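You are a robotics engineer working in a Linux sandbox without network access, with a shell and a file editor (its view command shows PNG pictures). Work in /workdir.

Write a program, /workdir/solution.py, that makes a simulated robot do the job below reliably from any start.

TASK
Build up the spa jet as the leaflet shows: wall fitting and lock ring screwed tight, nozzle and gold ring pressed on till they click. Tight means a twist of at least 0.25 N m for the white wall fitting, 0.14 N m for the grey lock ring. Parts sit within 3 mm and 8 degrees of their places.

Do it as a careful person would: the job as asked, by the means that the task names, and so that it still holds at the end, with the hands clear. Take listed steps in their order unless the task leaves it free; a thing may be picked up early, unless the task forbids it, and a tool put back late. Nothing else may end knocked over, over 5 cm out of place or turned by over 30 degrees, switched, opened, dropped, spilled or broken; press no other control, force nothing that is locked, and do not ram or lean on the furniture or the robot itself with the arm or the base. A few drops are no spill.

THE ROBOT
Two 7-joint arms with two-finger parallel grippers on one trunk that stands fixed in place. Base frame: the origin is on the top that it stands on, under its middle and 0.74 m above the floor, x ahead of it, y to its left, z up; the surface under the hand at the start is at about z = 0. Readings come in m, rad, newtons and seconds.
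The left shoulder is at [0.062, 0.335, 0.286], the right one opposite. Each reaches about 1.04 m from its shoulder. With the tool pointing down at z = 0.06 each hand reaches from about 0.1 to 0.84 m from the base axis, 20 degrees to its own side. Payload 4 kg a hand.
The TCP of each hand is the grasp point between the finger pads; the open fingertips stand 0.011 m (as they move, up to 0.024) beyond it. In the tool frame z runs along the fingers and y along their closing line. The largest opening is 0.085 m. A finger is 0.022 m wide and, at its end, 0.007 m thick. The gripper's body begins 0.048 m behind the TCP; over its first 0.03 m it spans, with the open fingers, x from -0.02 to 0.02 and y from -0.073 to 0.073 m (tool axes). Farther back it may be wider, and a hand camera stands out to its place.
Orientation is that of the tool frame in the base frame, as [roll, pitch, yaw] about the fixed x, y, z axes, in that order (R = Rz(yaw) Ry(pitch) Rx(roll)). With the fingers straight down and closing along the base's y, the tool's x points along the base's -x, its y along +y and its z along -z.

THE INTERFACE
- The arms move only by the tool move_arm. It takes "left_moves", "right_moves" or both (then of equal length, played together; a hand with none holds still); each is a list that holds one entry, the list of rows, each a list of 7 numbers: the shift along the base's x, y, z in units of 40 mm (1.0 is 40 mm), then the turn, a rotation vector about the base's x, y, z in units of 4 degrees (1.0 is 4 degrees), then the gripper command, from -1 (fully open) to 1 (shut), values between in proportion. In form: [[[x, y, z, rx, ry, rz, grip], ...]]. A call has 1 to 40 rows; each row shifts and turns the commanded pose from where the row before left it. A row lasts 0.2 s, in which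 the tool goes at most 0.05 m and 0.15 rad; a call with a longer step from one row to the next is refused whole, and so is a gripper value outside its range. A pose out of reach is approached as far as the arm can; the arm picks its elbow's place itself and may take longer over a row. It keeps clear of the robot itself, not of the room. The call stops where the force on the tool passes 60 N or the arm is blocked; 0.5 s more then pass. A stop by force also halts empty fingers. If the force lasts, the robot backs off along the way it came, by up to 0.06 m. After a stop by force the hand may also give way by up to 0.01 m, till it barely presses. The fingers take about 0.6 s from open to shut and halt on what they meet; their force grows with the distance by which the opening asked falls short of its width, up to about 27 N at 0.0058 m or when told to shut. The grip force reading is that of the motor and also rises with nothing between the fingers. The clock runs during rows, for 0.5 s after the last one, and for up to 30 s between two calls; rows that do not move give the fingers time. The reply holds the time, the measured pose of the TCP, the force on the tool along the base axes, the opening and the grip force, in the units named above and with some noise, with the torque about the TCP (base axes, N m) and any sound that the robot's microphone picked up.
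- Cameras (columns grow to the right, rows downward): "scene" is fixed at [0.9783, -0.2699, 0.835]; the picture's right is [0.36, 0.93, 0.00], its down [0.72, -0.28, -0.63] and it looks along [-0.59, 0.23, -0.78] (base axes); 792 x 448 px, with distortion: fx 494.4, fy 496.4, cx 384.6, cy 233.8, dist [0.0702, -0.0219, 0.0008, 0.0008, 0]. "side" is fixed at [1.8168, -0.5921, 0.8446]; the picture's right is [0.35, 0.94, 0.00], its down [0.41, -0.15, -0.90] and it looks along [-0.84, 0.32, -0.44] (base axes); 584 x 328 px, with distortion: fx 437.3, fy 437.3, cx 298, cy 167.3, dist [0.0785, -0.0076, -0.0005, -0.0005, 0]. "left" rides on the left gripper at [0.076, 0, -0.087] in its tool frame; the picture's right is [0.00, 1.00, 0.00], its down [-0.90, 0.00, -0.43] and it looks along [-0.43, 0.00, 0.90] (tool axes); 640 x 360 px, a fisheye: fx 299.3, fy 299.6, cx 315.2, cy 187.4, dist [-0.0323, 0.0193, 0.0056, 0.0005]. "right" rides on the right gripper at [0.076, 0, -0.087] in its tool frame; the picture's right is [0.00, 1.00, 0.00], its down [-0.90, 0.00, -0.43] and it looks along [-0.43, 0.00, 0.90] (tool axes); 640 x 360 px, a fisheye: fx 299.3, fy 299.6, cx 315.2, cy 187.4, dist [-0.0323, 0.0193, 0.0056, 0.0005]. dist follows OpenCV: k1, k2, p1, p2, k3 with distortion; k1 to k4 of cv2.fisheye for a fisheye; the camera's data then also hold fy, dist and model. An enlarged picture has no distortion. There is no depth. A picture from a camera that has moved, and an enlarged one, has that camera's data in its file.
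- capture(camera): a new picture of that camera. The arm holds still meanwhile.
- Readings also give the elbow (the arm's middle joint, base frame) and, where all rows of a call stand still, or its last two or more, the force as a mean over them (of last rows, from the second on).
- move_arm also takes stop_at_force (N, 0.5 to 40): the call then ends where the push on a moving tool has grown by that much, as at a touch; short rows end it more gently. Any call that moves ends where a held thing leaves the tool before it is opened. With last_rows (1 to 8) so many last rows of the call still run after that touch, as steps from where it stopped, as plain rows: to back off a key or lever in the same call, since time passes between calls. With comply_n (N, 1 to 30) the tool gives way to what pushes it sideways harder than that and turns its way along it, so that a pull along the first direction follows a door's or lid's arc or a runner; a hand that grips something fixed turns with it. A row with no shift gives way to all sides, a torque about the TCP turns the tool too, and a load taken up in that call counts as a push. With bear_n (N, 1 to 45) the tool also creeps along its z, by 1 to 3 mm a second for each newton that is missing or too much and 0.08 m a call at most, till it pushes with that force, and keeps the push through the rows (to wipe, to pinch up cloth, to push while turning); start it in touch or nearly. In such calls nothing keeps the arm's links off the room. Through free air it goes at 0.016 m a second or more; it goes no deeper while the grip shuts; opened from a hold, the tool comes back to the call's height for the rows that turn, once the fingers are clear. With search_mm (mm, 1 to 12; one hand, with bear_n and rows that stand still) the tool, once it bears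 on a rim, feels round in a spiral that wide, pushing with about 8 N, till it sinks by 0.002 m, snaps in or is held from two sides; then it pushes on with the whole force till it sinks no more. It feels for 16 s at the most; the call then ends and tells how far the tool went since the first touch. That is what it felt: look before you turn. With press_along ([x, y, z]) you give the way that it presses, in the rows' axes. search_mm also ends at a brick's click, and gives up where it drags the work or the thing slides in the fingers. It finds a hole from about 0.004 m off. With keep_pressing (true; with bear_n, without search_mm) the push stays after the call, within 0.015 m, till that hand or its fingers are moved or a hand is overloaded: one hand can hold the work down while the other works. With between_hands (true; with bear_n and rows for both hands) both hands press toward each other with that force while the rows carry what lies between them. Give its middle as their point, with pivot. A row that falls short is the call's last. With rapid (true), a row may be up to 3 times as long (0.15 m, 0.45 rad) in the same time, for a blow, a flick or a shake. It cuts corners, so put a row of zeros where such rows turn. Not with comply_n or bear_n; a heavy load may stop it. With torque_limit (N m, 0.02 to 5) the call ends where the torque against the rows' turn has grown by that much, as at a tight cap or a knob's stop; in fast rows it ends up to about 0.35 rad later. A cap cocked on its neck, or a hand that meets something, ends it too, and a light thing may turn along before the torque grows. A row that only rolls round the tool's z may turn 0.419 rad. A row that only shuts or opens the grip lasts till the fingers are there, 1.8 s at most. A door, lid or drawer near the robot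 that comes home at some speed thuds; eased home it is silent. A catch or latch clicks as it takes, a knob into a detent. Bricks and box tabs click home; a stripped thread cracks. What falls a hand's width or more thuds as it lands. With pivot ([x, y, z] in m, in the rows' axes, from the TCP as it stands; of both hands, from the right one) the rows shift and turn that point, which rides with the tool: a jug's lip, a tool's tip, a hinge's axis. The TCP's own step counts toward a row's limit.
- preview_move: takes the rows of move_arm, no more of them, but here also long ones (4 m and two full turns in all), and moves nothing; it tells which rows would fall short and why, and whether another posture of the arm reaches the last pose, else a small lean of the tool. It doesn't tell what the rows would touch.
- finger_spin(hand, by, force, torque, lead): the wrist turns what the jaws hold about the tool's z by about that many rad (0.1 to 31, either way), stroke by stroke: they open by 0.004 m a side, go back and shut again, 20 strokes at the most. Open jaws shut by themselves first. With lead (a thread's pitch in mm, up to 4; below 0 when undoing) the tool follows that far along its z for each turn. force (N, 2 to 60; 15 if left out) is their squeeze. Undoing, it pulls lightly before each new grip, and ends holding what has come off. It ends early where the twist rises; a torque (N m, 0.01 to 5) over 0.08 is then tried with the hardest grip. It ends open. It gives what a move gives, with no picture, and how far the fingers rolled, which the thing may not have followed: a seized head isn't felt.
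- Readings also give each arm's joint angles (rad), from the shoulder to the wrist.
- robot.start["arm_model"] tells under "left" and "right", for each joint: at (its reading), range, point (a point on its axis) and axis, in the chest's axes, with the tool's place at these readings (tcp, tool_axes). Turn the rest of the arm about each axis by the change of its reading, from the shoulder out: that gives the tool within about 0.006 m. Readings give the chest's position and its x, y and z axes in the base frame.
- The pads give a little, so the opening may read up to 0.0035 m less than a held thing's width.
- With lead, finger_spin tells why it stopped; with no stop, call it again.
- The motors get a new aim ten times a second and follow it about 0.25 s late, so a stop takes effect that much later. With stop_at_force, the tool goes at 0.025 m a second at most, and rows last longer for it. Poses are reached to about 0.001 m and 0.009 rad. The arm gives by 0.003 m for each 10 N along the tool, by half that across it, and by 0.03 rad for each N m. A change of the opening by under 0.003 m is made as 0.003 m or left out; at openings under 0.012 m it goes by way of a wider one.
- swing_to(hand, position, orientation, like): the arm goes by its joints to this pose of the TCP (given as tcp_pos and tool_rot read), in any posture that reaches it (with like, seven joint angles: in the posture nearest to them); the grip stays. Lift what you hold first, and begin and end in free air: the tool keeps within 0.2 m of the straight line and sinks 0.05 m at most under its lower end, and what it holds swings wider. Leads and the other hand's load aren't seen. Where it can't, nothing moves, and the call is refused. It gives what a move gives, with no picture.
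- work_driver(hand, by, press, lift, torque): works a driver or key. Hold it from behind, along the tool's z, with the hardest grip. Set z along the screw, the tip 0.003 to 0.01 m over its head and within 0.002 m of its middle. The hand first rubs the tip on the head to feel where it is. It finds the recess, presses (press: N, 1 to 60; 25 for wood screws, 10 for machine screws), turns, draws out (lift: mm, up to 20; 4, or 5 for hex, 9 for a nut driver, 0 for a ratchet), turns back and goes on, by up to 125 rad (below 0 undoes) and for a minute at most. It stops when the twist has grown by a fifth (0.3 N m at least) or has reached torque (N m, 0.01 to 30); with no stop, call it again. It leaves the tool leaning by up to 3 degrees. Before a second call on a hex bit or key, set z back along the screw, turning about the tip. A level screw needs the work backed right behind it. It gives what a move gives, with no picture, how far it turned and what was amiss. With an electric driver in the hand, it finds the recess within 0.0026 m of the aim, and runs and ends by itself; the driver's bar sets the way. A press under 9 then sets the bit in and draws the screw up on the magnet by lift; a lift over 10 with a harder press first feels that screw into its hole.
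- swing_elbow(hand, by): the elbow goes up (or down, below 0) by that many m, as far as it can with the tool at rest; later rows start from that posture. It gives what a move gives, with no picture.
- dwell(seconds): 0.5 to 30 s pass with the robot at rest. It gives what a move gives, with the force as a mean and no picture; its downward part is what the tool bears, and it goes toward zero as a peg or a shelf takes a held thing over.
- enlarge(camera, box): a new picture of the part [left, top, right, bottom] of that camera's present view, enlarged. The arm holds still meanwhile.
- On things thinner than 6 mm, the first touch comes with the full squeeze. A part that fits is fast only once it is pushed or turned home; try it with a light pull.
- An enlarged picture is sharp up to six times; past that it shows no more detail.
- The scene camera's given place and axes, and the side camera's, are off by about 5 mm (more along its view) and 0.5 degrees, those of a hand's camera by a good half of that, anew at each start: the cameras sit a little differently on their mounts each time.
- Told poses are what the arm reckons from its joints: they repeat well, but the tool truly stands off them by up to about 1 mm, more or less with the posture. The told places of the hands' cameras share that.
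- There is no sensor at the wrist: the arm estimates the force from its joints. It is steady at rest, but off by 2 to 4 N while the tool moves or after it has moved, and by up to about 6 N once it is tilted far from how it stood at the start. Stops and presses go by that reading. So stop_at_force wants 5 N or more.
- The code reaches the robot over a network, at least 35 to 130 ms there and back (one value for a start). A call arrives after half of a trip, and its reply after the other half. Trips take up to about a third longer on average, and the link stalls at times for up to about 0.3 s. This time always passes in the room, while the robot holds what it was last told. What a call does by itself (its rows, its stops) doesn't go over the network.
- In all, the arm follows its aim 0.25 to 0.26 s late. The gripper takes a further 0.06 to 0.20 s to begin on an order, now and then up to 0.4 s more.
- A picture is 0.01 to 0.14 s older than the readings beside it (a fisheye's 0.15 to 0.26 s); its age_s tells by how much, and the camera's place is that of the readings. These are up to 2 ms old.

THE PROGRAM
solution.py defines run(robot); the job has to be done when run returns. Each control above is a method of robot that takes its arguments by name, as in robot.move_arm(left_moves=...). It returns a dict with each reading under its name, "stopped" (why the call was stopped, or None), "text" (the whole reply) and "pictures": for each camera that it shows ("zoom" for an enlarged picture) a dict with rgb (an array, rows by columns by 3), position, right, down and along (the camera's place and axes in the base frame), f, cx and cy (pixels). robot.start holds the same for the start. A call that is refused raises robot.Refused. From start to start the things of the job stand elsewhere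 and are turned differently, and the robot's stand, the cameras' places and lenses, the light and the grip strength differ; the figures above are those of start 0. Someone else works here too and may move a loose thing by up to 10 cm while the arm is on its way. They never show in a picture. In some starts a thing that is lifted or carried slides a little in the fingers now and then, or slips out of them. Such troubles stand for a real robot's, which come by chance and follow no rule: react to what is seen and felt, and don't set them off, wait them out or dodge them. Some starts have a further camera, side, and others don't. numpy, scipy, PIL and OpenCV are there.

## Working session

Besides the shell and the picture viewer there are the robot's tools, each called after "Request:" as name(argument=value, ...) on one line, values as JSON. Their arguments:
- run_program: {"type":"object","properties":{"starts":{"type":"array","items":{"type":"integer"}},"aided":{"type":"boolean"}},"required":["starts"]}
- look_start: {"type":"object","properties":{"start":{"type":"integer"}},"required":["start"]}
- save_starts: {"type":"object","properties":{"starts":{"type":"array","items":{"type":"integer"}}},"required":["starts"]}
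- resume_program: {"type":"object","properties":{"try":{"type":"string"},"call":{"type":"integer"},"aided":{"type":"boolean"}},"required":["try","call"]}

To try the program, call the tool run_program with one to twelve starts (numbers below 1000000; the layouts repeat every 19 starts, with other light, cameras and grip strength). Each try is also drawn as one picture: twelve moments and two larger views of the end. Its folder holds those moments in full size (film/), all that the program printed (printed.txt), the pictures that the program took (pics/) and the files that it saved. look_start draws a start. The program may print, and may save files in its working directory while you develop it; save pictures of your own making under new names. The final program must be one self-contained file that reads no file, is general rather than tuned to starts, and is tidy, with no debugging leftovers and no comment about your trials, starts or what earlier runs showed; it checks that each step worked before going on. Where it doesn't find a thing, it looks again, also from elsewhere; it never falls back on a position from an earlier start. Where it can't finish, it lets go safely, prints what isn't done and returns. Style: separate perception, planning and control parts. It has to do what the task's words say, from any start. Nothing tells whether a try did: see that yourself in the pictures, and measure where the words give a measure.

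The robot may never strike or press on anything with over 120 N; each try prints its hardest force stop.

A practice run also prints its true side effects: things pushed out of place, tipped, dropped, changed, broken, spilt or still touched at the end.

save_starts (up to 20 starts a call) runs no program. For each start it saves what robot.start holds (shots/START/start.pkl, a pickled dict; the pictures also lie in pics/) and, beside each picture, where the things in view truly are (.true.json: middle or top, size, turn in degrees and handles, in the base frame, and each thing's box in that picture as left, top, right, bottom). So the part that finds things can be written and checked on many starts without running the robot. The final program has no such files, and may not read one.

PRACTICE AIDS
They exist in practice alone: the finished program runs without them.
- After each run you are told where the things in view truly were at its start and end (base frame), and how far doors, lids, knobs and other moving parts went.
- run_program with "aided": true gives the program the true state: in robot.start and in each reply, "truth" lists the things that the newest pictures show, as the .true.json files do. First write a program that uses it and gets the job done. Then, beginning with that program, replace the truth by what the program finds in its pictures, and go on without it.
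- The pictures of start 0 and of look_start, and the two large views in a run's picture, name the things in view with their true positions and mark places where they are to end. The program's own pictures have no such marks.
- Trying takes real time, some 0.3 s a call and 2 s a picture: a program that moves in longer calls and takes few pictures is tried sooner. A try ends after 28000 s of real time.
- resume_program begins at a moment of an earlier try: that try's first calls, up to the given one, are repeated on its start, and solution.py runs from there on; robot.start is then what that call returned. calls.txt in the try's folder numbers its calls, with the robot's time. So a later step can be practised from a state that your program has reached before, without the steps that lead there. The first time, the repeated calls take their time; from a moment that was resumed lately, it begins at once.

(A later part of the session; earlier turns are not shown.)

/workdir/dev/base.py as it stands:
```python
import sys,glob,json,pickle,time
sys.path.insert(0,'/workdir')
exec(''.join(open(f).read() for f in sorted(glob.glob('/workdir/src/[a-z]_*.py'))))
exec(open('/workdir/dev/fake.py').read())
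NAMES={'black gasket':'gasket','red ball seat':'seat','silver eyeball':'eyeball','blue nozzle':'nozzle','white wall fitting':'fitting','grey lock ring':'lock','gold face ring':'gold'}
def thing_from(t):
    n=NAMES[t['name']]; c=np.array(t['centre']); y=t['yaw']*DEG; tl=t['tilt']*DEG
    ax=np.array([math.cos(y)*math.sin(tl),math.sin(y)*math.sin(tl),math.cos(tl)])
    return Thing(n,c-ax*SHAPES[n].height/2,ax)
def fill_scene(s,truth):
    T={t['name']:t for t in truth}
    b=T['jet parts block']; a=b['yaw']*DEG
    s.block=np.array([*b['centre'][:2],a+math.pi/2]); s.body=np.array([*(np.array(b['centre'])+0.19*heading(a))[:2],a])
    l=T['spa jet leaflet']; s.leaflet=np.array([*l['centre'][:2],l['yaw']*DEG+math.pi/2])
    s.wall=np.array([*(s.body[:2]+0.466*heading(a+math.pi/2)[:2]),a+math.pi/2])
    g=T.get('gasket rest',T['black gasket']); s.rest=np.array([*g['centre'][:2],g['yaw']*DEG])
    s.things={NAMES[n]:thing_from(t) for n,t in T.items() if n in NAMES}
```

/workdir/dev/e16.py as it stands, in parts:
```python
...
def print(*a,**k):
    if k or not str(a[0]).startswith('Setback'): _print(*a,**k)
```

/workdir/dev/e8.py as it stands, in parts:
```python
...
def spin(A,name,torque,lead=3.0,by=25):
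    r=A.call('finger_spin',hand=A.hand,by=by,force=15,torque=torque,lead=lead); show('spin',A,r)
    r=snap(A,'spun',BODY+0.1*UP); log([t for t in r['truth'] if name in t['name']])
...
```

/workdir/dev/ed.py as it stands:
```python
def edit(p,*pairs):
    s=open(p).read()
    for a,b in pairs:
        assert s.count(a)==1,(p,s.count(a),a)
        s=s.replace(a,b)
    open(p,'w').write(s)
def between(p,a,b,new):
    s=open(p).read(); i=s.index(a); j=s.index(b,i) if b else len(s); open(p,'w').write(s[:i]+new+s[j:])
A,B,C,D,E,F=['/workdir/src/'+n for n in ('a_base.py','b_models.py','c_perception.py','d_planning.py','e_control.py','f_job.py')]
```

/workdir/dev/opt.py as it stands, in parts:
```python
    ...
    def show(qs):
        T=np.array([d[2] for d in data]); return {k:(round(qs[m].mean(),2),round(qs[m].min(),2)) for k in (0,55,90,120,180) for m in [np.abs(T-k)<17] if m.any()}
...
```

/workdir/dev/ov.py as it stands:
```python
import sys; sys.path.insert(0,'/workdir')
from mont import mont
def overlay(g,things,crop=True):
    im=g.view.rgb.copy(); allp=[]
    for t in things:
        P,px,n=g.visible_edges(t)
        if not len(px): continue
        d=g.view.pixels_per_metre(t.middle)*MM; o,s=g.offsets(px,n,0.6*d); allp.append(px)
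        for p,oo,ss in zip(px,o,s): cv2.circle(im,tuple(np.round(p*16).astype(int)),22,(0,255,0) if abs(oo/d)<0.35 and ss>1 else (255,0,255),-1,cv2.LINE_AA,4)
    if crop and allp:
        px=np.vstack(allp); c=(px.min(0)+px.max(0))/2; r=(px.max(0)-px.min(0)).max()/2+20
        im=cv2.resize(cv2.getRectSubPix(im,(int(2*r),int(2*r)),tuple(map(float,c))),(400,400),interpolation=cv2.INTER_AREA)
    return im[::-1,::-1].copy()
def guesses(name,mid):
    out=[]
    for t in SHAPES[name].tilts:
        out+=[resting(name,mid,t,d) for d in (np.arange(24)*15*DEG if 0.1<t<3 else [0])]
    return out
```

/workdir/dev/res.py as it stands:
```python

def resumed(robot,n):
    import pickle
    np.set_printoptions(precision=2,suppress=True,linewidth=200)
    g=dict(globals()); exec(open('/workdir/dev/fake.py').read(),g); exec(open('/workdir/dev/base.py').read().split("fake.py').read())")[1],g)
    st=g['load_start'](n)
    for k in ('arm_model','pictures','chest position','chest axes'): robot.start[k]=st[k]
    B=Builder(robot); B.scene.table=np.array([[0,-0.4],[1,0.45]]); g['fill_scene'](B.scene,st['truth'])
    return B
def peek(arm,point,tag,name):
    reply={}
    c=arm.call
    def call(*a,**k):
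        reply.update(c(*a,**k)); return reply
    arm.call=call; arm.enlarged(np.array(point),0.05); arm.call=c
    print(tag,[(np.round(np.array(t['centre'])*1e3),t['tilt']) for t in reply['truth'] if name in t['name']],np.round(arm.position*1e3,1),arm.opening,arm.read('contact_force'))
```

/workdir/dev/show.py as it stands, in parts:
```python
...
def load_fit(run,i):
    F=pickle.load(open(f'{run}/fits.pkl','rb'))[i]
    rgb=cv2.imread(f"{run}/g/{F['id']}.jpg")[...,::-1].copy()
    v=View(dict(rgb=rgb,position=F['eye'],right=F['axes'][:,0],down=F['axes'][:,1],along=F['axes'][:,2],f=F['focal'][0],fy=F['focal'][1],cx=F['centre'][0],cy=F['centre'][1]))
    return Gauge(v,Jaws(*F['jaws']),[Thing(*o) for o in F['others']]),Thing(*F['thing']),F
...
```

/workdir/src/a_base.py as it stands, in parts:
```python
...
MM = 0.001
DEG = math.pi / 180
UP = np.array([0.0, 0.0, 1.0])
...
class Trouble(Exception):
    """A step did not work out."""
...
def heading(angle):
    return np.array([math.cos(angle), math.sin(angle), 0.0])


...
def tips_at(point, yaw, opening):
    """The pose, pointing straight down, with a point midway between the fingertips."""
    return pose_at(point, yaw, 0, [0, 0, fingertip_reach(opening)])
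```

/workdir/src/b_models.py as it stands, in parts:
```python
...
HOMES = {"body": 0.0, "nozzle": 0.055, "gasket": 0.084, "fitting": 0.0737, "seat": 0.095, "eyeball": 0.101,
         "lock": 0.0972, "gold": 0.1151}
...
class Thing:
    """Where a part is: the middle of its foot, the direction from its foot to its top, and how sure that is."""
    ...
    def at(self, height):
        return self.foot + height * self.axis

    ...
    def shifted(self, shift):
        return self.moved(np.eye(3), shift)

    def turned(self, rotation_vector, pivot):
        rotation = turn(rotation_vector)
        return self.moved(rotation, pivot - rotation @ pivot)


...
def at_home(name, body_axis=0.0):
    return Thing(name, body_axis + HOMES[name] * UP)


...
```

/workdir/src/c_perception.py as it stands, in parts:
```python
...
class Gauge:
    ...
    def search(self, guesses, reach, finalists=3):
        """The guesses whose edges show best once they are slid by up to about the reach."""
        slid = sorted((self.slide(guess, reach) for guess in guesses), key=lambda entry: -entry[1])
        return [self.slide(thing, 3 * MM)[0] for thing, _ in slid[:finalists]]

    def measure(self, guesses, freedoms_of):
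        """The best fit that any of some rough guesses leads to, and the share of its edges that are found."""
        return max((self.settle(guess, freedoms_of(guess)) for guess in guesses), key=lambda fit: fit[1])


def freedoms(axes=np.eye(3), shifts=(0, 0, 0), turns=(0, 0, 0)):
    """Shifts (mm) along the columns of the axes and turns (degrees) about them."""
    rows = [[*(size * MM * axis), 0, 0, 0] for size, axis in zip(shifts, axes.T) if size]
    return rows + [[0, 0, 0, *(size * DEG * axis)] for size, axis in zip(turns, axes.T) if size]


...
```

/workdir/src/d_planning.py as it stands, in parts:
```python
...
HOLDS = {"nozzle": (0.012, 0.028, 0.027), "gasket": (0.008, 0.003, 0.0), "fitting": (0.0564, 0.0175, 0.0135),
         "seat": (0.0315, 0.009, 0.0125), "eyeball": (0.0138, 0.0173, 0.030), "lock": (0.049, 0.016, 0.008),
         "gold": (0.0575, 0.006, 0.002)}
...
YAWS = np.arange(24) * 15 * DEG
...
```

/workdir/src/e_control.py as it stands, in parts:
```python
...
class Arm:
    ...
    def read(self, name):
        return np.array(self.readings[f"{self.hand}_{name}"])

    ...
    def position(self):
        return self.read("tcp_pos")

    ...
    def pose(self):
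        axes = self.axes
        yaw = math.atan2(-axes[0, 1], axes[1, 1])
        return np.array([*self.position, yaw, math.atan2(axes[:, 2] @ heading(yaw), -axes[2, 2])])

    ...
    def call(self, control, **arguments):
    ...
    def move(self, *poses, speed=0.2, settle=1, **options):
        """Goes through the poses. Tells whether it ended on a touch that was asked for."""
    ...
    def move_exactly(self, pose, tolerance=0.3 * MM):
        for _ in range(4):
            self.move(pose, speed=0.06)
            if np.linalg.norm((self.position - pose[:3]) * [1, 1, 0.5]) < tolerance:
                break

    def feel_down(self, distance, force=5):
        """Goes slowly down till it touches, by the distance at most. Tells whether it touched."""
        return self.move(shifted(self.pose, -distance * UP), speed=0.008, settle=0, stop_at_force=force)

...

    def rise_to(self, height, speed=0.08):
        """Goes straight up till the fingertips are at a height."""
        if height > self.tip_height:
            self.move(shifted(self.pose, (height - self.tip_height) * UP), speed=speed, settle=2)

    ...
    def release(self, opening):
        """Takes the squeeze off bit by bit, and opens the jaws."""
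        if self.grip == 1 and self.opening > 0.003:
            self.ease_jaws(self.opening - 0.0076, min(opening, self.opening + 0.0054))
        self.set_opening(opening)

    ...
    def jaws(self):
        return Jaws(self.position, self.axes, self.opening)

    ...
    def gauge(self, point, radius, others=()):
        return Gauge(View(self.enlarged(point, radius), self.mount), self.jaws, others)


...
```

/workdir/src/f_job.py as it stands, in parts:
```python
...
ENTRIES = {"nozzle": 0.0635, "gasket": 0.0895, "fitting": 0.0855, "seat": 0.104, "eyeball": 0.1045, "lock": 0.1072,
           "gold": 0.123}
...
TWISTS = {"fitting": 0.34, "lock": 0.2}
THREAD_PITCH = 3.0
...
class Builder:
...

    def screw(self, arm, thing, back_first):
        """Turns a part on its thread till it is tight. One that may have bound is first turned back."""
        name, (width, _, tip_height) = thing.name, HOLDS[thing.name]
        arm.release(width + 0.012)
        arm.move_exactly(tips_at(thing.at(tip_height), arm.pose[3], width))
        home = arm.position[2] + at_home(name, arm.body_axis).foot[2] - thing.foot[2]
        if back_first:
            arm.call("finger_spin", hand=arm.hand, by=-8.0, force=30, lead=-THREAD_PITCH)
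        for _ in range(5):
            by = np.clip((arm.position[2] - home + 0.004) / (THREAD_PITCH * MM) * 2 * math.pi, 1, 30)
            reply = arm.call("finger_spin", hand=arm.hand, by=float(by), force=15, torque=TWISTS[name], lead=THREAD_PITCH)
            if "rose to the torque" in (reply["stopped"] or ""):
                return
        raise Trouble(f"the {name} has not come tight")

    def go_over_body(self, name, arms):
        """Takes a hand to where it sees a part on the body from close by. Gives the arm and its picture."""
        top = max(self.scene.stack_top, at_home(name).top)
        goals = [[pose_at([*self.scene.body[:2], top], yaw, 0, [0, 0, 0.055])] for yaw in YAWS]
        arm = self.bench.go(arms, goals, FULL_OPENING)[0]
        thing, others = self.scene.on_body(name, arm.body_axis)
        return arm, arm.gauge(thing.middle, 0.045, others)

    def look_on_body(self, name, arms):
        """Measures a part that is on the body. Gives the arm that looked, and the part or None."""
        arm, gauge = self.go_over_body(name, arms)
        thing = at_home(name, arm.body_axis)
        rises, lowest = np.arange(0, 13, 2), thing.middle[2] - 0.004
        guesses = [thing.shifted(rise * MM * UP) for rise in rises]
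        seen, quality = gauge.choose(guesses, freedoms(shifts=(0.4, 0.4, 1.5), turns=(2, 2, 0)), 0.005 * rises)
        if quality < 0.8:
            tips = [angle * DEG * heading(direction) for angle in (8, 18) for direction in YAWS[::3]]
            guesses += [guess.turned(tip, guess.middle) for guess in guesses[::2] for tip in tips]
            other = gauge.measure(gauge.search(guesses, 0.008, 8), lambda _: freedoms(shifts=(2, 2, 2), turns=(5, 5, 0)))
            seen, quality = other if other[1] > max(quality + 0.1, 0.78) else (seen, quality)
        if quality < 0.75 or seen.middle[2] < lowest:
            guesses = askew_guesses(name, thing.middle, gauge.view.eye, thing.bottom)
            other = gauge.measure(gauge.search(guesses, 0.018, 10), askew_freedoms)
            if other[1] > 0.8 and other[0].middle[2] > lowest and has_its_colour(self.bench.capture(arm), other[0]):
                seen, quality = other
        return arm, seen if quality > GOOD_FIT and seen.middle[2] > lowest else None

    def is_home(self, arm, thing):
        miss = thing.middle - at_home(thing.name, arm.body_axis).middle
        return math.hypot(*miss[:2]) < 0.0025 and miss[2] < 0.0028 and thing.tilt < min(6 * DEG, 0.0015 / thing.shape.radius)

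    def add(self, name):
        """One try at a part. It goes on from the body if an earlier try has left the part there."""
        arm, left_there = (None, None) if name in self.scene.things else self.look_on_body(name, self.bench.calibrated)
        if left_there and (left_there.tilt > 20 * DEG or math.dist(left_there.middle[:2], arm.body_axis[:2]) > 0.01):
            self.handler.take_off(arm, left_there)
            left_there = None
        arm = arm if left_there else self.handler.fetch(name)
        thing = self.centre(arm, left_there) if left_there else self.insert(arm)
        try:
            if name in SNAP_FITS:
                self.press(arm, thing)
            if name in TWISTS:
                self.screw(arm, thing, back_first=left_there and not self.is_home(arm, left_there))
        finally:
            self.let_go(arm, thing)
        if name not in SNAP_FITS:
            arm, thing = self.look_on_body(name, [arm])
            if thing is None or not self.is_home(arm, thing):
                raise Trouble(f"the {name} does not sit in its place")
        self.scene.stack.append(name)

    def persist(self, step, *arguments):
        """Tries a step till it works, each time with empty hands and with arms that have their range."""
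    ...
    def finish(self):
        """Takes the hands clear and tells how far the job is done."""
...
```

```bash
cd /workdir; cat > /tmp/p.py <<'EOF'
exec(open('/workdir/dev/ed.py').read())
between(F,'    def screw(self','    def go_over_body','''    def restart_thread(self, arm, thing):
        """Tries a part in the jaws with a light pull. Gives the part as it then stands.

        If it comes, it is set on the start of its thread. If it is fast, it is turned back, as it may have bound.
        """
        if arm.grip < 1:
            raise Trouble(f"the jaws can't get round the {thing.name}")
        grasp, rise = arm.pose, max(ENTRIES[thing.name] - thing.foot[2], 0) + 0.003
        if arm.move(shifted(grasp, rise * UP), speed=0.008, settle=0, stop_at_force=6):
            arm.move(grasp, speed=0.02)
            arm.call("finger_spin", hand=arm.hand, by=-8.0, force=30, lead=-THREAD_PITCH)
        else:
            arm.feel_down(thing.foot[2] + rise - HOMES[thing.name], 6)
        return thing.shifted((arm.position[2] - grasp[2]) * UP)

    def screw(self, arm, thing):
        """Turns a part on its thread till it is tight."""
        name, (width, _, tip_height) = thing.name, HOLDS[thing.name]
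        arm.release(width + 0.012)
        arm.move_exactly(tips_at(thing.at(tip_height), arm.pose[3], width))
        home = arm.position[2] + at_home(name, arm.body_axis).foot[2] - thing.foot[2]
        for _ in range(4):
            by = np.clip((arm.position[2] - home + 0.004) / (THREAD_PITCH * MM) * 2 * math.pi, 1, 30)
            stopped = arm.call("finger_spin", hand=arm.hand, by=float(by), force=15, torque=TWISTS[name],
                               lead=THREAD_PITCH)["stopped"]
            if stopped:
                break
        if "rose to the torque" not in (stopped or ""):
            raise Trouble(f"the {name} has not come tight")

''')
edit(F,('self.screw(arm, thing, back_first=left_there and not self.is_home(arm, left_there))','self.screw(arm, self.restart_thread(arm, thing) if left_there else thing)'),
 ('''            guesses += [guess.turned(tip, guess.middle) for guess in guesses[::2] for tip in tips]
            other = gauge.measure(gauge.search(guesses, 0.008, 8), lambda _: freedoms(shifts=(2, 2, 2), turns=(5, 5, 0)))''',
  '''            guesses = [thing.shifted(rise * MM * UP) for rise in range(0, 17, 2)]
            guesses += [guess.turned(tip, guess.middle) for guess in guesses[::2] for tip in tips]
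            other = gauge.measure(gauge.search(guesses, 0.014, 8), lambda _: freedoms(shifts=(2, 2, 2), turns=(5, 5, 0)))'''))
EOF
python3 /tmp/p.py; cat dev/show.py | head -40
```

```text
"""python3 dev/show.py RUN out.png fit... : overlays of saved fits"""
import sys,pickle,glob
sys.path.insert(0,'/workdir')
exec(''.join(open(f).read() for f in sorted(glob.glob('/workdir/src/[a-z]_*.py'))))
exec(open('/workdir/dev/ov.py').read())
def load_fit(run,i):
    F=pickle.load(open(f'{run}/fits.pkl','rb'))[i]
    rgb=cv2.imread(f"{run}/g/{F['id']}.jpg")[...,::-1].copy()
    v=View(dict(rgb=rgb,position=F['eye'],right=F['axes'][:,0],down=F['axes'][:,1],along=F['axes'][:,2],f=F['focal'][0],fy=F['focal'][1],cx=F['centre'][0],cy=F['centre'][1]))
    return Gauge(v,Jaws(*F['jaws']),[Thing(*o) for o in F['others']]),Thing(*F['thing']),F
if __name__=='__main__':
    run=glob.glob(f'/workdir/runs/{sys.argv[1]}*')[0]; ims=[];labs=[]
    for a in sys.argv[3:]:
        full=a.endswith('f'); i=int(a.rstrip('f')); g,t,F=load_fit(run,i); im=overlay(g,[t],not full)
        if full: im=cv2.resize(im,None,fx=400/max(im.shape),fy=400/max(im.shape),interpolation=cv2.INTER_AREA)
        ims.append(im); labs.append(f"{i} {t.name} q{F['q']:.2f} t{F['t']}")
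    mont(ims,sys.argv[2],min(4,len(ims)),1.0,labs)
```

```bash
cd /workdir; cat > /tmp/t.py <<'EOF'
import sys; sys.argv=['x']
exec(open('/workdir/dev/show.py').read().split("if __name__")[0])
g,t,F=load_fit('/workdir/runs/045_start311',34)
thing=Thing('fitting',np.array([0.3335,-0.0517,0.0742]))
tips = [angle * DEG * heading(direction) for angle in (8, 18) for direction in YAWS[::3]]
guesses = [thing.shifted(rise * MM * UP) for rise in range(0, 17, 2)]
guesses += [guess.turned(tip, guess.middle) for guess in guesses[::2] for tip in tips]
o=g.measure(g.search(guesses, 0.014, 8), lambda _: freedoms(shifts=(2, 2, 2), turns=(5, 5, 0)))
print(o,o[0].tilt/DEG)
EOF
python3 /tmp/t.py
cat > dev/e17.py <<'EOF'

def run(robot):
    B=resumed(robot,11); arm=B.bench.arms[1]; arm.mount=np.zeros(6); arm.body_axis=np.array([0.6004,-0.0166,0]); 
    import re
    arm.mount=np.array(MOUNT)*MM
    B.bench.arms[0].parked=True
    S=B.scene
    for n in ('nozzle','gasket','fitting'): S.things.pop(n)
    S.stack+=['nozzle','gasket']
    B.persist(B.add,'fitting'); B.finish()
EOF
grep calibrate runs/045_start315/log.txt; cat build.sh; tail -5 dev/res.py | head -1
```

```text
(Thing(name='fitting', foot=array([ 0.32139745, -0.05391749,  0.08935333]), axis=array([ 0.002706  , -0.0012666 ,  0.99999554]), doubt=0.0), 0.8431263566017151) 0.1711862141349035
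  46.7 #22   calibrate right [1.6 0.7 0.9 1.3 0.6 -0.1] [600.7 -16.7 0.0]
  70.8 #35   calibrate left [-1.8 -0.1 1.6 1.7 -1.4 -0.1] [600.4 -16.8 0.0]
#!/bin/bash
cd /workdir; cat src/[a-z]_*.py "$@" > solution.py; python3 -m py_compile solution.py
    c=arm.call
```

```bash
cd /workdir; sed -i 's/MOUNT/[1.6,0.7,0.9,1.3,0.6,-0.1]/' dev/e17.py; ./build.sh dev/res.py dev/e17.py dev/hook.py; ls shots | tr '\n' ' '
```

```text
0 1 10 1000 11 12 123456 13 14 15 16 17 18 19 2 20 28 3 35 38 39 4 47 5 5001 54 6 7 77777 8 9 
```

Request:
resume_program(try="045_start315", call=161, aided=true)

```text
start 315: the program ran to its end; ended at 420 s after 56 calls; force stops 0; side effects: none; picture: runs/046_start315/film.png
truly, at the start (base frame, m): black gasket middle [0.263, -0.063, 0.011], turned -3.0 degrees; red ball seat middle [0.519, 0.076, 0.009], turned 106.0 degrees; silver eyeball middle [0.395, -0.126, 0.021], turned 38.0 degrees; blue nozzle middle [0.672, -0.113, 0.009], turned -66.0 degrees; white wall fitting middle [0.48, -0.176, 0.018], turned -89.0 degrees; grey lock ring middle [0.621, -0.195, 0.015], turned 8.0 degrees; gold face ring middle [0.662, 0.073, 0.009], turned 60.0 degrees; spa jet leaflet middle [0.5, 0.251, 0.133], turned 5.0 degrees; jet parts block middle [0.41, -0.016, 0.008], turned 0.0 degrees; gasket rest middle [0.263, -0.063, 0.004], turned -3.0 degrees
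truly, at the end (base frame, m): black gasket middle [0.6, -0.015, 0.087], turned 0.0 degrees; red ball seat middle [0.519, 0.076, 0.009], turned 106.0 degrees; silver eyeball middle [0.395, -0.126, 0.021], turned 38.0 degrees; blue nozzle middle [0.6, -0.016, 0.072], turned -41.0 degrees; white wall fitting middle [0.6, -0.016, 0.091], turned 131.0 degrees; grey lock ring middle [0.621, -0.195, 0.015], turned 8.0 degrees; gold face ring middle [0.662, 0.073, 0.009], turned 60.0 degrees
Not done: seat, eyeball, lock, gold
```

```bash
cd /workdir; cut -c1-220 runs/046_start315/log.txt; ./build.sh dev/hook.py; cat dev/verdict.py
```

```text
   0.0 #0 add =========== fitting
 251.4 #3    choose7 g1/0 fitting foot[601.1 -16.8 74.7] tilt0.3 err[0.2 0.1 0.1] ttilt0 q0.87 moved [0.7 -0.2 1.0]
 251.4 #3   look_on_body right fitting foot[601.1 -16.8 74.7] tilt0.3 err[0.2 0.1 0.1] ttilt0
 312.3 #40      finger_spin {'by': -8.0} p [598.6 -16.5 119.0] F [0.8, -0.6, -1.1] w 0.0549 it has come off its thread and is still held {'fingers rolled': -4.014, 'strokes': 2}
 386.6 #49      finger_spin {'by': 30.0, 'torque': 0.34} p [599.6 -16.4 110.2] F [0.5, -1.5, -0.3] w 0.0696  {'fingers rolled': 17.977, 'strokes': 6}
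 409.3 #50      finger_spin {'by': 14.8, 'torque': 0.34} p [600.8 -16.0 109.7] F [1.1, 0.1, 0.1] w 0.0696 the twist at the wrist rose to the torque asked for {'fingers rolled': 0.873, 'strokes': 3}
 414.6 #55    choose7 g2/1 fitting foot[600.5 -16.8 73.9] tilt0.2 err[0.4 -0.8 0.3] ttilt0 q0.85 moved [0.1 -0.2 0.2]
 414.6 #55   look_on_body right fitting foot[600.5 -16.8 73.9] tilt0.2 err[0.4 -0.8 0.3] ttilt0
 419.5 #56 END
"""python3 dev/verdict.py RUNNO: per run: setbacks and drops"""
import sys,glob,re
for d in sorted(glob.glob(f'/workdir/runs/{sys.argv[1]}_*')):
    out=[]
    for l in open(d+'/log.txt'):
        if '=======' in l: out.append('|'+l.split()[-1][:3])
        elif 'DROP' in l: out.append('D')
        elif 'FATAL' in l: out.append('FATAL#'+l.split()[1][1:])
        elif 'shove' in l and '!!' not in l: out.append('shove')
        elif '!!' in l and 'slipped' in l: out.append('slip' if out[-1]!='D' else '')
        elif '!!' in l: out.append('['+l.split()[1]+' '+' '.join(l.split()[5:]).replace('the ','')[:38]+']')
        elif 'take_off' in l: out.append('takeoff')
        elif 'overview' in l: out.append('ov')
        elif 'CRASH' in l: out.append('CRASH')
    print(d.split('/')[-1],' '.join(out[1:]))
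```

```bash
cd /workdir; cat > /tmp/p.py <<'EOF'
exec(open('/workdir/dev/ed.py').read())
between(F,'        if arm.move(shifted(grasp, rise * UP), speed=0.008','        return thing.shifted((arm.position[2] - grasp','''        free = not arm.move(shifted(grasp, rise * UP), speed=0.008, settle=0, stop_at_force=6)
        if not free:
            arm.move(grasp, speed=0.02)
            free = "come off" in arm.spin(-8.0, force=30, lead=-THREAD_PITCH)
        if free:
            arm.feel_down(arm.position[2] - grasp[2] + thing.foot[2] - HOMES[thing.name], 6)
''')
edit(F,('''            stopped = arm.call("finger_spin", hand=arm.hand, by=float(by), force=15, torque=TWISTS[name],
                               lead=THREAD_PITCH)["stopped"]
''','''            stopped = arm.spin(by, force=15, torque=TWISTS[name], lead=THREAD_PITCH)
'''),('not in (stopped or ""):','not in stopped:'))
edit(E,('''    def rise_to(self''','''    def spin(self, by, **options):
        """Turns what is between the jaws. Gives the reason why it stopped early, or an empty text."""
        return self.call("finger_spin", hand=self.hand, by=float(by), **options)["stopped"] or ""

    def rise_to(self'''))
EOF
python3 /tmp/p.py; ./build.sh dev/hook.py
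```

```text
(no output)
```

Request:
run_program(starts=[401,402,403,404,405,406,407,408,409,410,411,412], aided=true)

```text
start 401: the program ran to its end; ended at 798 s after 350 calls; force stops 0; side effects: none; picture: runs/047_start401/film.png
truly, at the start (base frame, m): black gasket middle [0.174, 0.272, 0.011], turned -71.0 degrees; red ball seat middle [0.155, -0.025, 0.009], turned -178.0 degrees; silver eyeball middle [0.417, -0.054, 0.021], turned -28.0 degrees; blue nozzle middle [0.457, 0.334, 0.009], turned -151.0 degrees; white wall fitting middle [0.422, 0.098, 0.018], turned 12.0 degrees; grey lock ring middle [0.209, 0.038, 0.015], turned 86.0 degrees; gold face ring middle [0.362, -0.357, 0.009], turned 27.0 degrees; spa jet leaflet middle [0.607, 0.121, 0.133], turned -88.0 degrees; jet parts block middle [0.334, 0.24, 0.008], turned -90.0 degrees; gasket rest middle [0.174, 0.272, 0.004], turned -71.0 degrees
truly, at the end (base frame, m): black gasket middle [0.334, 0.05, 0.087], turned -69.0 degrees; red ball seat middle [0.334, 0.05, 0.104], turned -177.0 degrees; silver eyeball middle [0.334, 0.05, 0.122], turned -27.0 degrees; blue nozzle middle [0.334, 0.05, 0.072], turned 34.0 degrees; white wall fitting middle [0.334, 0.05, 0.091], turned 6.0 degrees; grey lock ring middle [0.334, 0.05, 0.112], turned 92.0 degrees; gold face ring middle [0.334, 0.05, 0.124], turned 26.0 degrees
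The spa jet is built up.

start 402: the program ran to its end; ended at 643 s after 320 calls; force stops 0; side effects: none; picture: runs/047_start402/film.png
truly, at the start (base frame, m): black gasket middle [0.203, 0.225, 0.011], turned -100.0 degrees; red ball seat middle [0.211, -0.15, 0.009], turned -6.0 degrees; silver eyeball middle [0.387, -0.195, 0.021], turned 89.0 degrees; blue nozzle middle [0.228, -0.072, 0.009], turned -9.0 degrees; white wall fitting middle [0.391, 0.291, 0.018], turned -56.0 degrees; grey lock ring middle [0.422, -0.018, 0.015], turned -49.0 degrees; gold face ring middle [0.328, -0.278, 0.009], turned 98.0 degrees; spa jet leaflet middle [0.627, -0.095, 0.133], turned -107.0 degrees; jet parts block middle [0.334, 0.14, 0.008], turned -90.0 degrees; gasket rest middle [0.203, 0.225, 0.004], turned -100.0 degrees
truly, at the end (base frame, m): black gasket middle [0.334, -0.05, 0.087], turned -103.0 degrees; red ball seat middle [0.335, -0.05, 0.104], turned -10.0 degrees; silver eyeball middle [0.334, -0.05, 0.122], turned 86.0 degrees; blue nozzle middle [0.334, -0.049, 0.072], turned -142.0 degrees; white wall fitting middle [0.334, -0.05, 0.091], turned -64.0 degrees; grey lock ring middle [0.334, -0.05, 0.112], turned -47.0 degrees; gold face ring middle [0.334, -0.05, 0.124], turned 98.0 degrees
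The spa jet is built up.

start 403: the program ran to its end; ended at 667 s after 334 calls; force stops 0; side effects: none; picture: runs/047_start403/film.png
truly, at the start (base frame, m): black gasket middle [0.26, -0.188, 0.011], turned -26.0 degrees; red ball seat middle [0.871, -0.02, 0.009], turned 150.0 degrees; silver eyeball middle [0.395, -0.14, 0.021], turned 23.0 degrees; blue nozzle middle [0.582, -0.132, 0.009], turned -120.0 degrees; white wall fitting middle [0.213, 0.089, 0.018], turned -62.0 degrees; grey lock ring middle [0.699, -0.035, 0.015], turned 65.0 degrees; gold face ring middle [0.665, -0.149, 0.009], turned -166.0 degrees; spa jet leaflet middle [0.512, 0.264, 0.133], turned 9.0 degrees; jet parts block middle [0.31, -0.016, 0.008], turned 0.0 degrees
truly, at the end (base frame, m): black gasket middle [0.5, -0.017, 0.087], turned -30.0 degrees; red ball seat middle [0.499, -0.016, 0.104], turned -161.0 degrees; silver eyeball middle [0.499, -0.016, 0.122], turned 7.0 degrees; blue nozzle middle [0.5, -0.016, 0.072], turned 60.0 degrees; white wall fitting middle [0.5, -0.016, 0.092], turned -64.0 degrees; grey lock ring middle [0.5, -0.016, 0.112], turned 68.0 degrees; gold face ring middle [0.5, -0.016, 0.124], turned -166.0 degrees
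The spa jet is built up.

start 404: the program ran to its end; ended at 708 s after 380 calls; force stops 0; side effects: none; picture: runs/047_start404/film.png
truly, at the start (base frame, m): black gasket middle [0.27, 0.037, 0.011], turned -17.0 degrees; red ball seat middle [0.657, -0.133, 0.009], turned 99.0 degrees; silver eyeball middle [0.423, -0.136, 0.021], turned -21.0 degrees; blue nozzle middle [0.529, 0.064, 0.009], turned 8.0 degrees; white wall fitting middle [0.281, 0.14, 0.018], turned 102.0 degrees; grey lock ring middle [0.787, -0.061, 0.015], turned -165.0 degrees; gold face ring middle [0.927, -0.148, 0.009], turned 70.0 degrees; jet parts block middle [0.41, -0.016, 0.008], turned 0.0 degrees; gasket rest middle [0.27, 0.037, 0.004], turned -17.0 degrees; spa jet leaflet middle [0.73, 0.218, 0.133], turned -8.0 degrees
truly, at the end (base frame, m): black gasket middle [0.6, -0.016, 0.087], turned -16.0 degrees; red ball seat middle [0.601, -0.016, 0.104], turned 100.0 degrees; silver eyeball middle [0.601, -0.016, 0.122], turned -22.0 degrees; blue nozzle middle [0.6, -0.016, 0.072], turned -161.0 degrees; white wall fitting middle [0.6, -0.016, 0.091], turned 95.0 degrees; grey lock ring middle [0.6, -0.016, 0.112], turned -160.0 degrees; gold face ring middle [0.6, -0.016, 0.124], turned -5.0 degrees
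The spa jet is built up.

start 405: the program ran to its end; ended at 722 s after 355 calls; force stops 0; side effects: none; picture: runs/047_start405/film.png
truly, at the start (base frame, m): black gasket middle [0.293, 0.298, 0.011], turned -114.0 degrees; red ball seat middle [0.376, -0.085, 0.009], turned -76.0 degrees; silver eyeball middle [0.154, 0.29, 0.021], turned 2.0 degrees; blue nozzle middle [0.383, -0.015, 0.009], turned -141.0 degrees; white wall fitting middle [0.394, 0.097, 0.018], turned 153.0 degrees; grey lock ring middle [0.166, -0.004, 0.015], turned 144.0 degrees; gold face ring middle [0.252, -0.339, 0.009], turned 2.0 degrees; spa jet leaflet middle [0.585, 0.031, 0.133], turned -79.0 degrees; gasket rest middle [0.293, 0.298, 0.004], turned -114.0 degrees; jet parts block middle [0.284, 0.19, 0.008], turned -90.0 degrees
truly, at the end (base frame, m): black gasket middle [0.284, 0.0, 0.087], turned -115.0 degrees; red ball seat middle [0.284, 0.0, 0.104], turned -75.0 degrees; silver eyeball middle [0.285, 0.0, 0.122], turned -162.0 degrees; blue nozzle middle [0.284, 0.0, 0.072], turned -113.0 degrees; white wall fitting middle [0.284, 0.0, 0.091], turned 148.0 degrees; grey lock ring middle [0.284, 0.0, 0.112], turned 150.0 degrees; gold face ring middle [0.284, 0.0, 0.124], turned 2.0 degrees
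Setback: the nozzle has been moved
The spa jet is built up.

start 406: the program ran to its end; ended at 628 s after 299 calls; force stops 0; side effects: none; picture: runs/047_start406/film.png
truly, at the start (base frame, m): black gasket middle [0.188, 0.25, 0.011], turned -96.0 degrees; red ball seat middle [0.417, -0.184, 0.009], turned -149.0 degrees; silver eyeball middle [0.232, 0.022, 0.021], turned -128.0 degrees; blue nozzle middle [0.409, 0.209, 0.009], turned -102.0 degrees; white wall fitting middle [0.589, 0.252, 0.018], turned 167.0 degrees; grey lock ring middle [0.452, 0.019, 0.015], turned 127.0 degrees; gold face ring middle [0.187, -0.216, 0.009], turned 126.0 degrees; spa jet leaflet middle [0.628, -0.106, 0.133], turned -92.0 degrees; jet parts block middle [0.334, 0.14, 0.008], turned -90.0 degrees; gasket rest middle [0.188, 0.25, 0.004], turned -96.0 degrees
truly, at the end (base frame, m): black gasket middle [0.334, -0.051, 0.087], turned -98.0 degrees; red ball seat middle [0.334, -0.05, 0.104], turned -135.0 degrees; silver eyeball middle [0.334, -0.05, 0.122], turned -127.0 degrees; blue nozzle middle [0.334, -0.05, 0.072], turned 162.0 degrees; white wall fitting middle [0.334, -0.05, 0.091], turned 154.0 degrees; grey lock ring middle [0.334, -0.05, 0.112], turned 130.0 degrees; gold face ring middle [0.334, -0.05, 0.124], turned 126.0 degrees
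The spa jet is built up.

start 407: the program ran to its end; ended at 730 s after 362 calls; force stops 0; side effects: none; picture: runs/047_start407/film.png
truly, at the start (base frame, m): black gasket middle [0.219, 0.198, 0.011], turned -117.0 degrees; red ball seat middle [0.418, -0.084, 0.009], turned -172.0 degrees; silver eyeball middle [0.386, 0.051, 0.021], turned 7.0 degrees; blue nozzle middle [0.377, -0.216, 0.009], turned -151.0 degrees; white wall fitting middle [0.438, 0.227, 0.018], turned -151.0 degrees; grey lock ring middle [0.347, -0.322, 0.015], turned 88.0 degrees; gold face ring middle [0.211, -0.257, 0.009], turned 93.0 degrees; spa jet leaflet middle [0.582, -0.115, 0.133], turned -82.0 degrees; jet parts block middle [0.284, 0.09, 0.008], turned -90.0 degrees; gasket rest middle [0.219, 0.198, 0.004], turned -117.0 degrees
truly, at the end (base frame, m): black gasket middle [0.284, -0.1, 0.087], turned -145.0 degrees; red ball seat middle [0.283, -0.1, 0.104], turned -165.0 degrees; silver eyeball middle [0.283, -0.1, 0.122], turned 6.0 degrees; blue nozzle middle [0.284, -0.1, 0.073], turned 158.0 degrees; white wall fitting middle [0.284, -0.1, 0.091], turned -160.0 degrees; grey lock ring middle [0.284, -0.1, 0.112], turned 88.0 degrees; gold face ring middle [0.284, -0.1, 0.124], turned 93.0 degrees
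Setback: the nozzle slipped out of the fingers
The spa jet is built up.

start 408: the program ran to its end; ended at 678 s after 339 calls; force stops 0; side effects: none; picture: runs/047_start408/film.png
truly, at the start (base frame, m): black gasket middle [0.157, -0.123, 0.011], turned 23.0 degrees; red ball seat middle [0.825, -0.123, 0.009], turned 10.0 degrees; silver eyeball middle [0.229, -0.12, 0.012], turned -109.0 degrees; blue nozzle middle [0.332, -0.017, 0.009], turned 160.0 degrees; white wall fitting middle [0.326, -0.161, 0.018], turned -47.0 degrees; grey lock ring middle [0.522, -0.189, 0.015], turned -79.0 degrees; gold face ring middle [0.681, -0.073, 0.009], turned 143.0 degrees; spa jet leaflet middle [0.414, 0.239, 0.133], turned 5.0 degrees; jet parts block middle [0.26, -0.016, 0.008], turned 0.0 degrees
truly, at the end (base frame, m): black gasket middle [0.45, -0.015, 0.087], turned 56.0 degrees; red ball seat middle [0.45, -0.016, 0.104], turned 13.0 degrees; silver eyeball middle [0.45, -0.016, 0.122], turned -139.0 degrees; white wall fitting middle [0.45, -0.016, 0.092], turned -35.0 degrees; grey lock ring middle [0.45, -0.016, 0.112], turned -74.0 degrees; gold face ring middle [0.45, -0.016, 0.124], turned 142.0 degrees
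Setback: the seat has been moved
The spa jet is built up.

start 409: the program ran to its end; ended at 747 s after 339 calls; force stops 0; side effects: none; picture: runs/047_start409/film.png
truly, at the start (base frame, m): black gasket middle [0.268, 0.174, 0.011], turned -82.0 degrees; red ball seat middle [0.31, -0.324, 0.009], turned 36.0 degrees; silver eyeball middle [0.227, 0.173, 0.021], turned 76.0 degrees; blue nozzle middle [0.188, 0.118, 0.009], turned 29.0 degrees; white wall fitting middle [0.37, 0.148, 0.018], turned -58.0 degrees; grey lock ring middle [0.453, -0.218, 0.015], turned 8.0 degrees; gold face ring middle [0.211, -0.108, 0.009], turned -108.0 degrees; spa jet leaflet middle [0.633, -0.098, 0.133], turned -97.0 degrees; jet parts block middle [0.334, 0.04, 0.008], turned -90.0 degrees; gasket rest middle [0.268, 0.174, 0.004], turned -82.0 degrees
truly, at the end (base frame, m): black gasket middle [0.334, -0.15, 0.087], turned -50.0 degrees; red ball seat middle [0.334, -0.15, 0.104], turned 42.0 degrees; silver eyeball middle [0.334, -0.15, 0.122], turned 79.0 degrees; blue nozzle middle [0.334, -0.15, 0.073], turned 91.0 degrees; white wall fitting middle [0.334, -0.15, 0.092], turned -59.0 degrees; grey lock ring middle [0.334, -0.15, 0.112], turned 16.0 degrees; gold face ring middle [0.334, -0.15, 0.124], turned -107.0 degrees
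The spa jet is built up.

start 410: the program ran to its end; ended at 800 s after 373 calls; force stops 0; side effects: none; picture: runs/047_start410/film.png
truly, at the start (base frame, m): black gasket middle [0.263, -0.063, 0.011], turned -3.0 degrees; red ball seat middle [0.519, 0.076, 0.009], turned 106.0 degrees; silver eyeball middle [0.395, -0.126, 0.021], turned 38.0 degrees; blue nozzle middle [0.672, -0.113, 0.009], turned -66.0 degrees; white wall fitting middle [0.48, -0.176, 0.018], turned -89.0 degrees; grey lock ring middle [0.621, -0.195, 0.015], turned 8.0 degrees; gold face ring middle [0.662, 0.073, 0.009], turned 60.0 degrees; spa jet leaflet middle [0.5, 0.251, 0.133], turned 5.0 degrees; jet parts block middle [0.41, -0.016, 0.008], turned 0.0 degrees; gasket rest middle [0.263, -0.063, 0.004], turned -3.0 degrees
truly, at the end (base frame, m): black gasket middle [0.601, -0.016, 0.086], turned -5.0 degrees; red ball seat middle [0.6, -0.015, 0.104], turned 111.0 degrees; silver eyeball middle [0.6, -0.015, 0.122], turned 36.0 degrees; white wall fitting middle [0.6, -0.016, 0.091], turned -100.0 degrees; grey lock ring middle [0.6, -0.016, 0.112], turned 13.0 degrees; gold face ring middle [0.6, -0.016, 0.124], turned 59.0 degrees
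Setback: the fitting has not come tight
Setback: the seat slipped out of the fingers
The spa jet is built up.

start 411: the program ran to its end; ended at 703 s after 327 calls; force stops 0; side effects: none; picture: runs/047_start411/film.png
truly, at the start (base frame, m): black gasket middle [0.167, -0.046, 0.011], turned -28.0 degrees; red ball seat middle [0.798, -0.011, 0.009], turned -94.0 degrees; silver eyeball middle [0.362, -0.124, 0.021], turned -141.0 degrees; blue nozzle middle [0.198, -0.23, 0.009], turned -58.0 degrees; white wall fitting middle [0.217, 0.095, 0.018], turned -106.0 degrees; grey lock ring middle [0.72, -0.084, 0.015], turned -158.0 degrees; gold face ring middle [0.618, 0.075, 0.009], turned -73.0 degrees; spa jet leaflet middle [0.532, 0.286, 0.133], turned 12.0 degrees; jet parts block middle [0.31, -0.016, 0.008], turned 0.0 degrees
truly, at the end (base frame, m): black gasket middle [0.5, -0.017, 0.087], turned -28.0 degrees; red ball seat middle [0.5, -0.016, 0.104], turned -35.0 degrees; silver eyeball middle [0.5, -0.015, 0.122], turned -140.0 degrees; blue nozzle middle [0.5, -0.016, 0.072], turned 120.0 degrees; white wall fitting middle [0.5, -0.016, 0.091], turned -111.0 degrees; grey lock ring middle [0.5, -0.016, 0.112], turned -156.0 degrees; gold face ring middle [0.5, -0.016, 0.124], turned -73.0 degrees
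The spa jet is built up.

start 412: the program ran to its end; ended at 692 s after 329 calls; force stops 0; side effects: none; picture: runs/047_start412/film.png
truly, at the start (base frame, m): black gasket middle [0.247, 0.278, 0.011], turned -91.0 degrees; red ball seat middle [0.375, -0.389, 0.009], turned -44.0 degrees; silver eyeball middle [0.214, 0.08, 0.021], turned 15.0 degrees; blue nozzle middle [0.441, -0.089, 0.009], turned 139.0 degrees; white wall fitting middle [0.465, 0.229, 0.018], turned -148.0 degrees; grey lock ring middle [0.364, -0.264, 0.015], turned -6.0 degrees; gold face ring middle [0.253, -0.214, 0.009], turned -117.0 degrees; spa jet leaflet middle [0.619, -0.052, 0.133], turned -91.0 degrees; jet parts block middle [0.334, 0.14, 0.008], turned -90.0 degrees; gasket rest middle [0.247, 0.278, 0.004], turned -91.0 degrees
truly, at the end (base frame, m): black gasket middle [0.334, -0.049, 0.087], turned -92.0 degrees; red ball seat middle [0.334, -0.05, 0.104], turned -44.0 degrees; silver eyeball middle [0.334, -0.05, 0.122], turned 15.0 degrees; blue nozzle middle [0.334, -0.05, 0.072], turned 24.0 degrees; white wall fitting middle [0.334, -0.05, 0.091], turned -154.0 degrees; grey lock ring middle [0.334, -0.05, 0.112], turned -2.0 degrees; gold face ring middle [0.334, -0.05, 0.124], turned -117.0 degrees
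The spa jet is built up.
```

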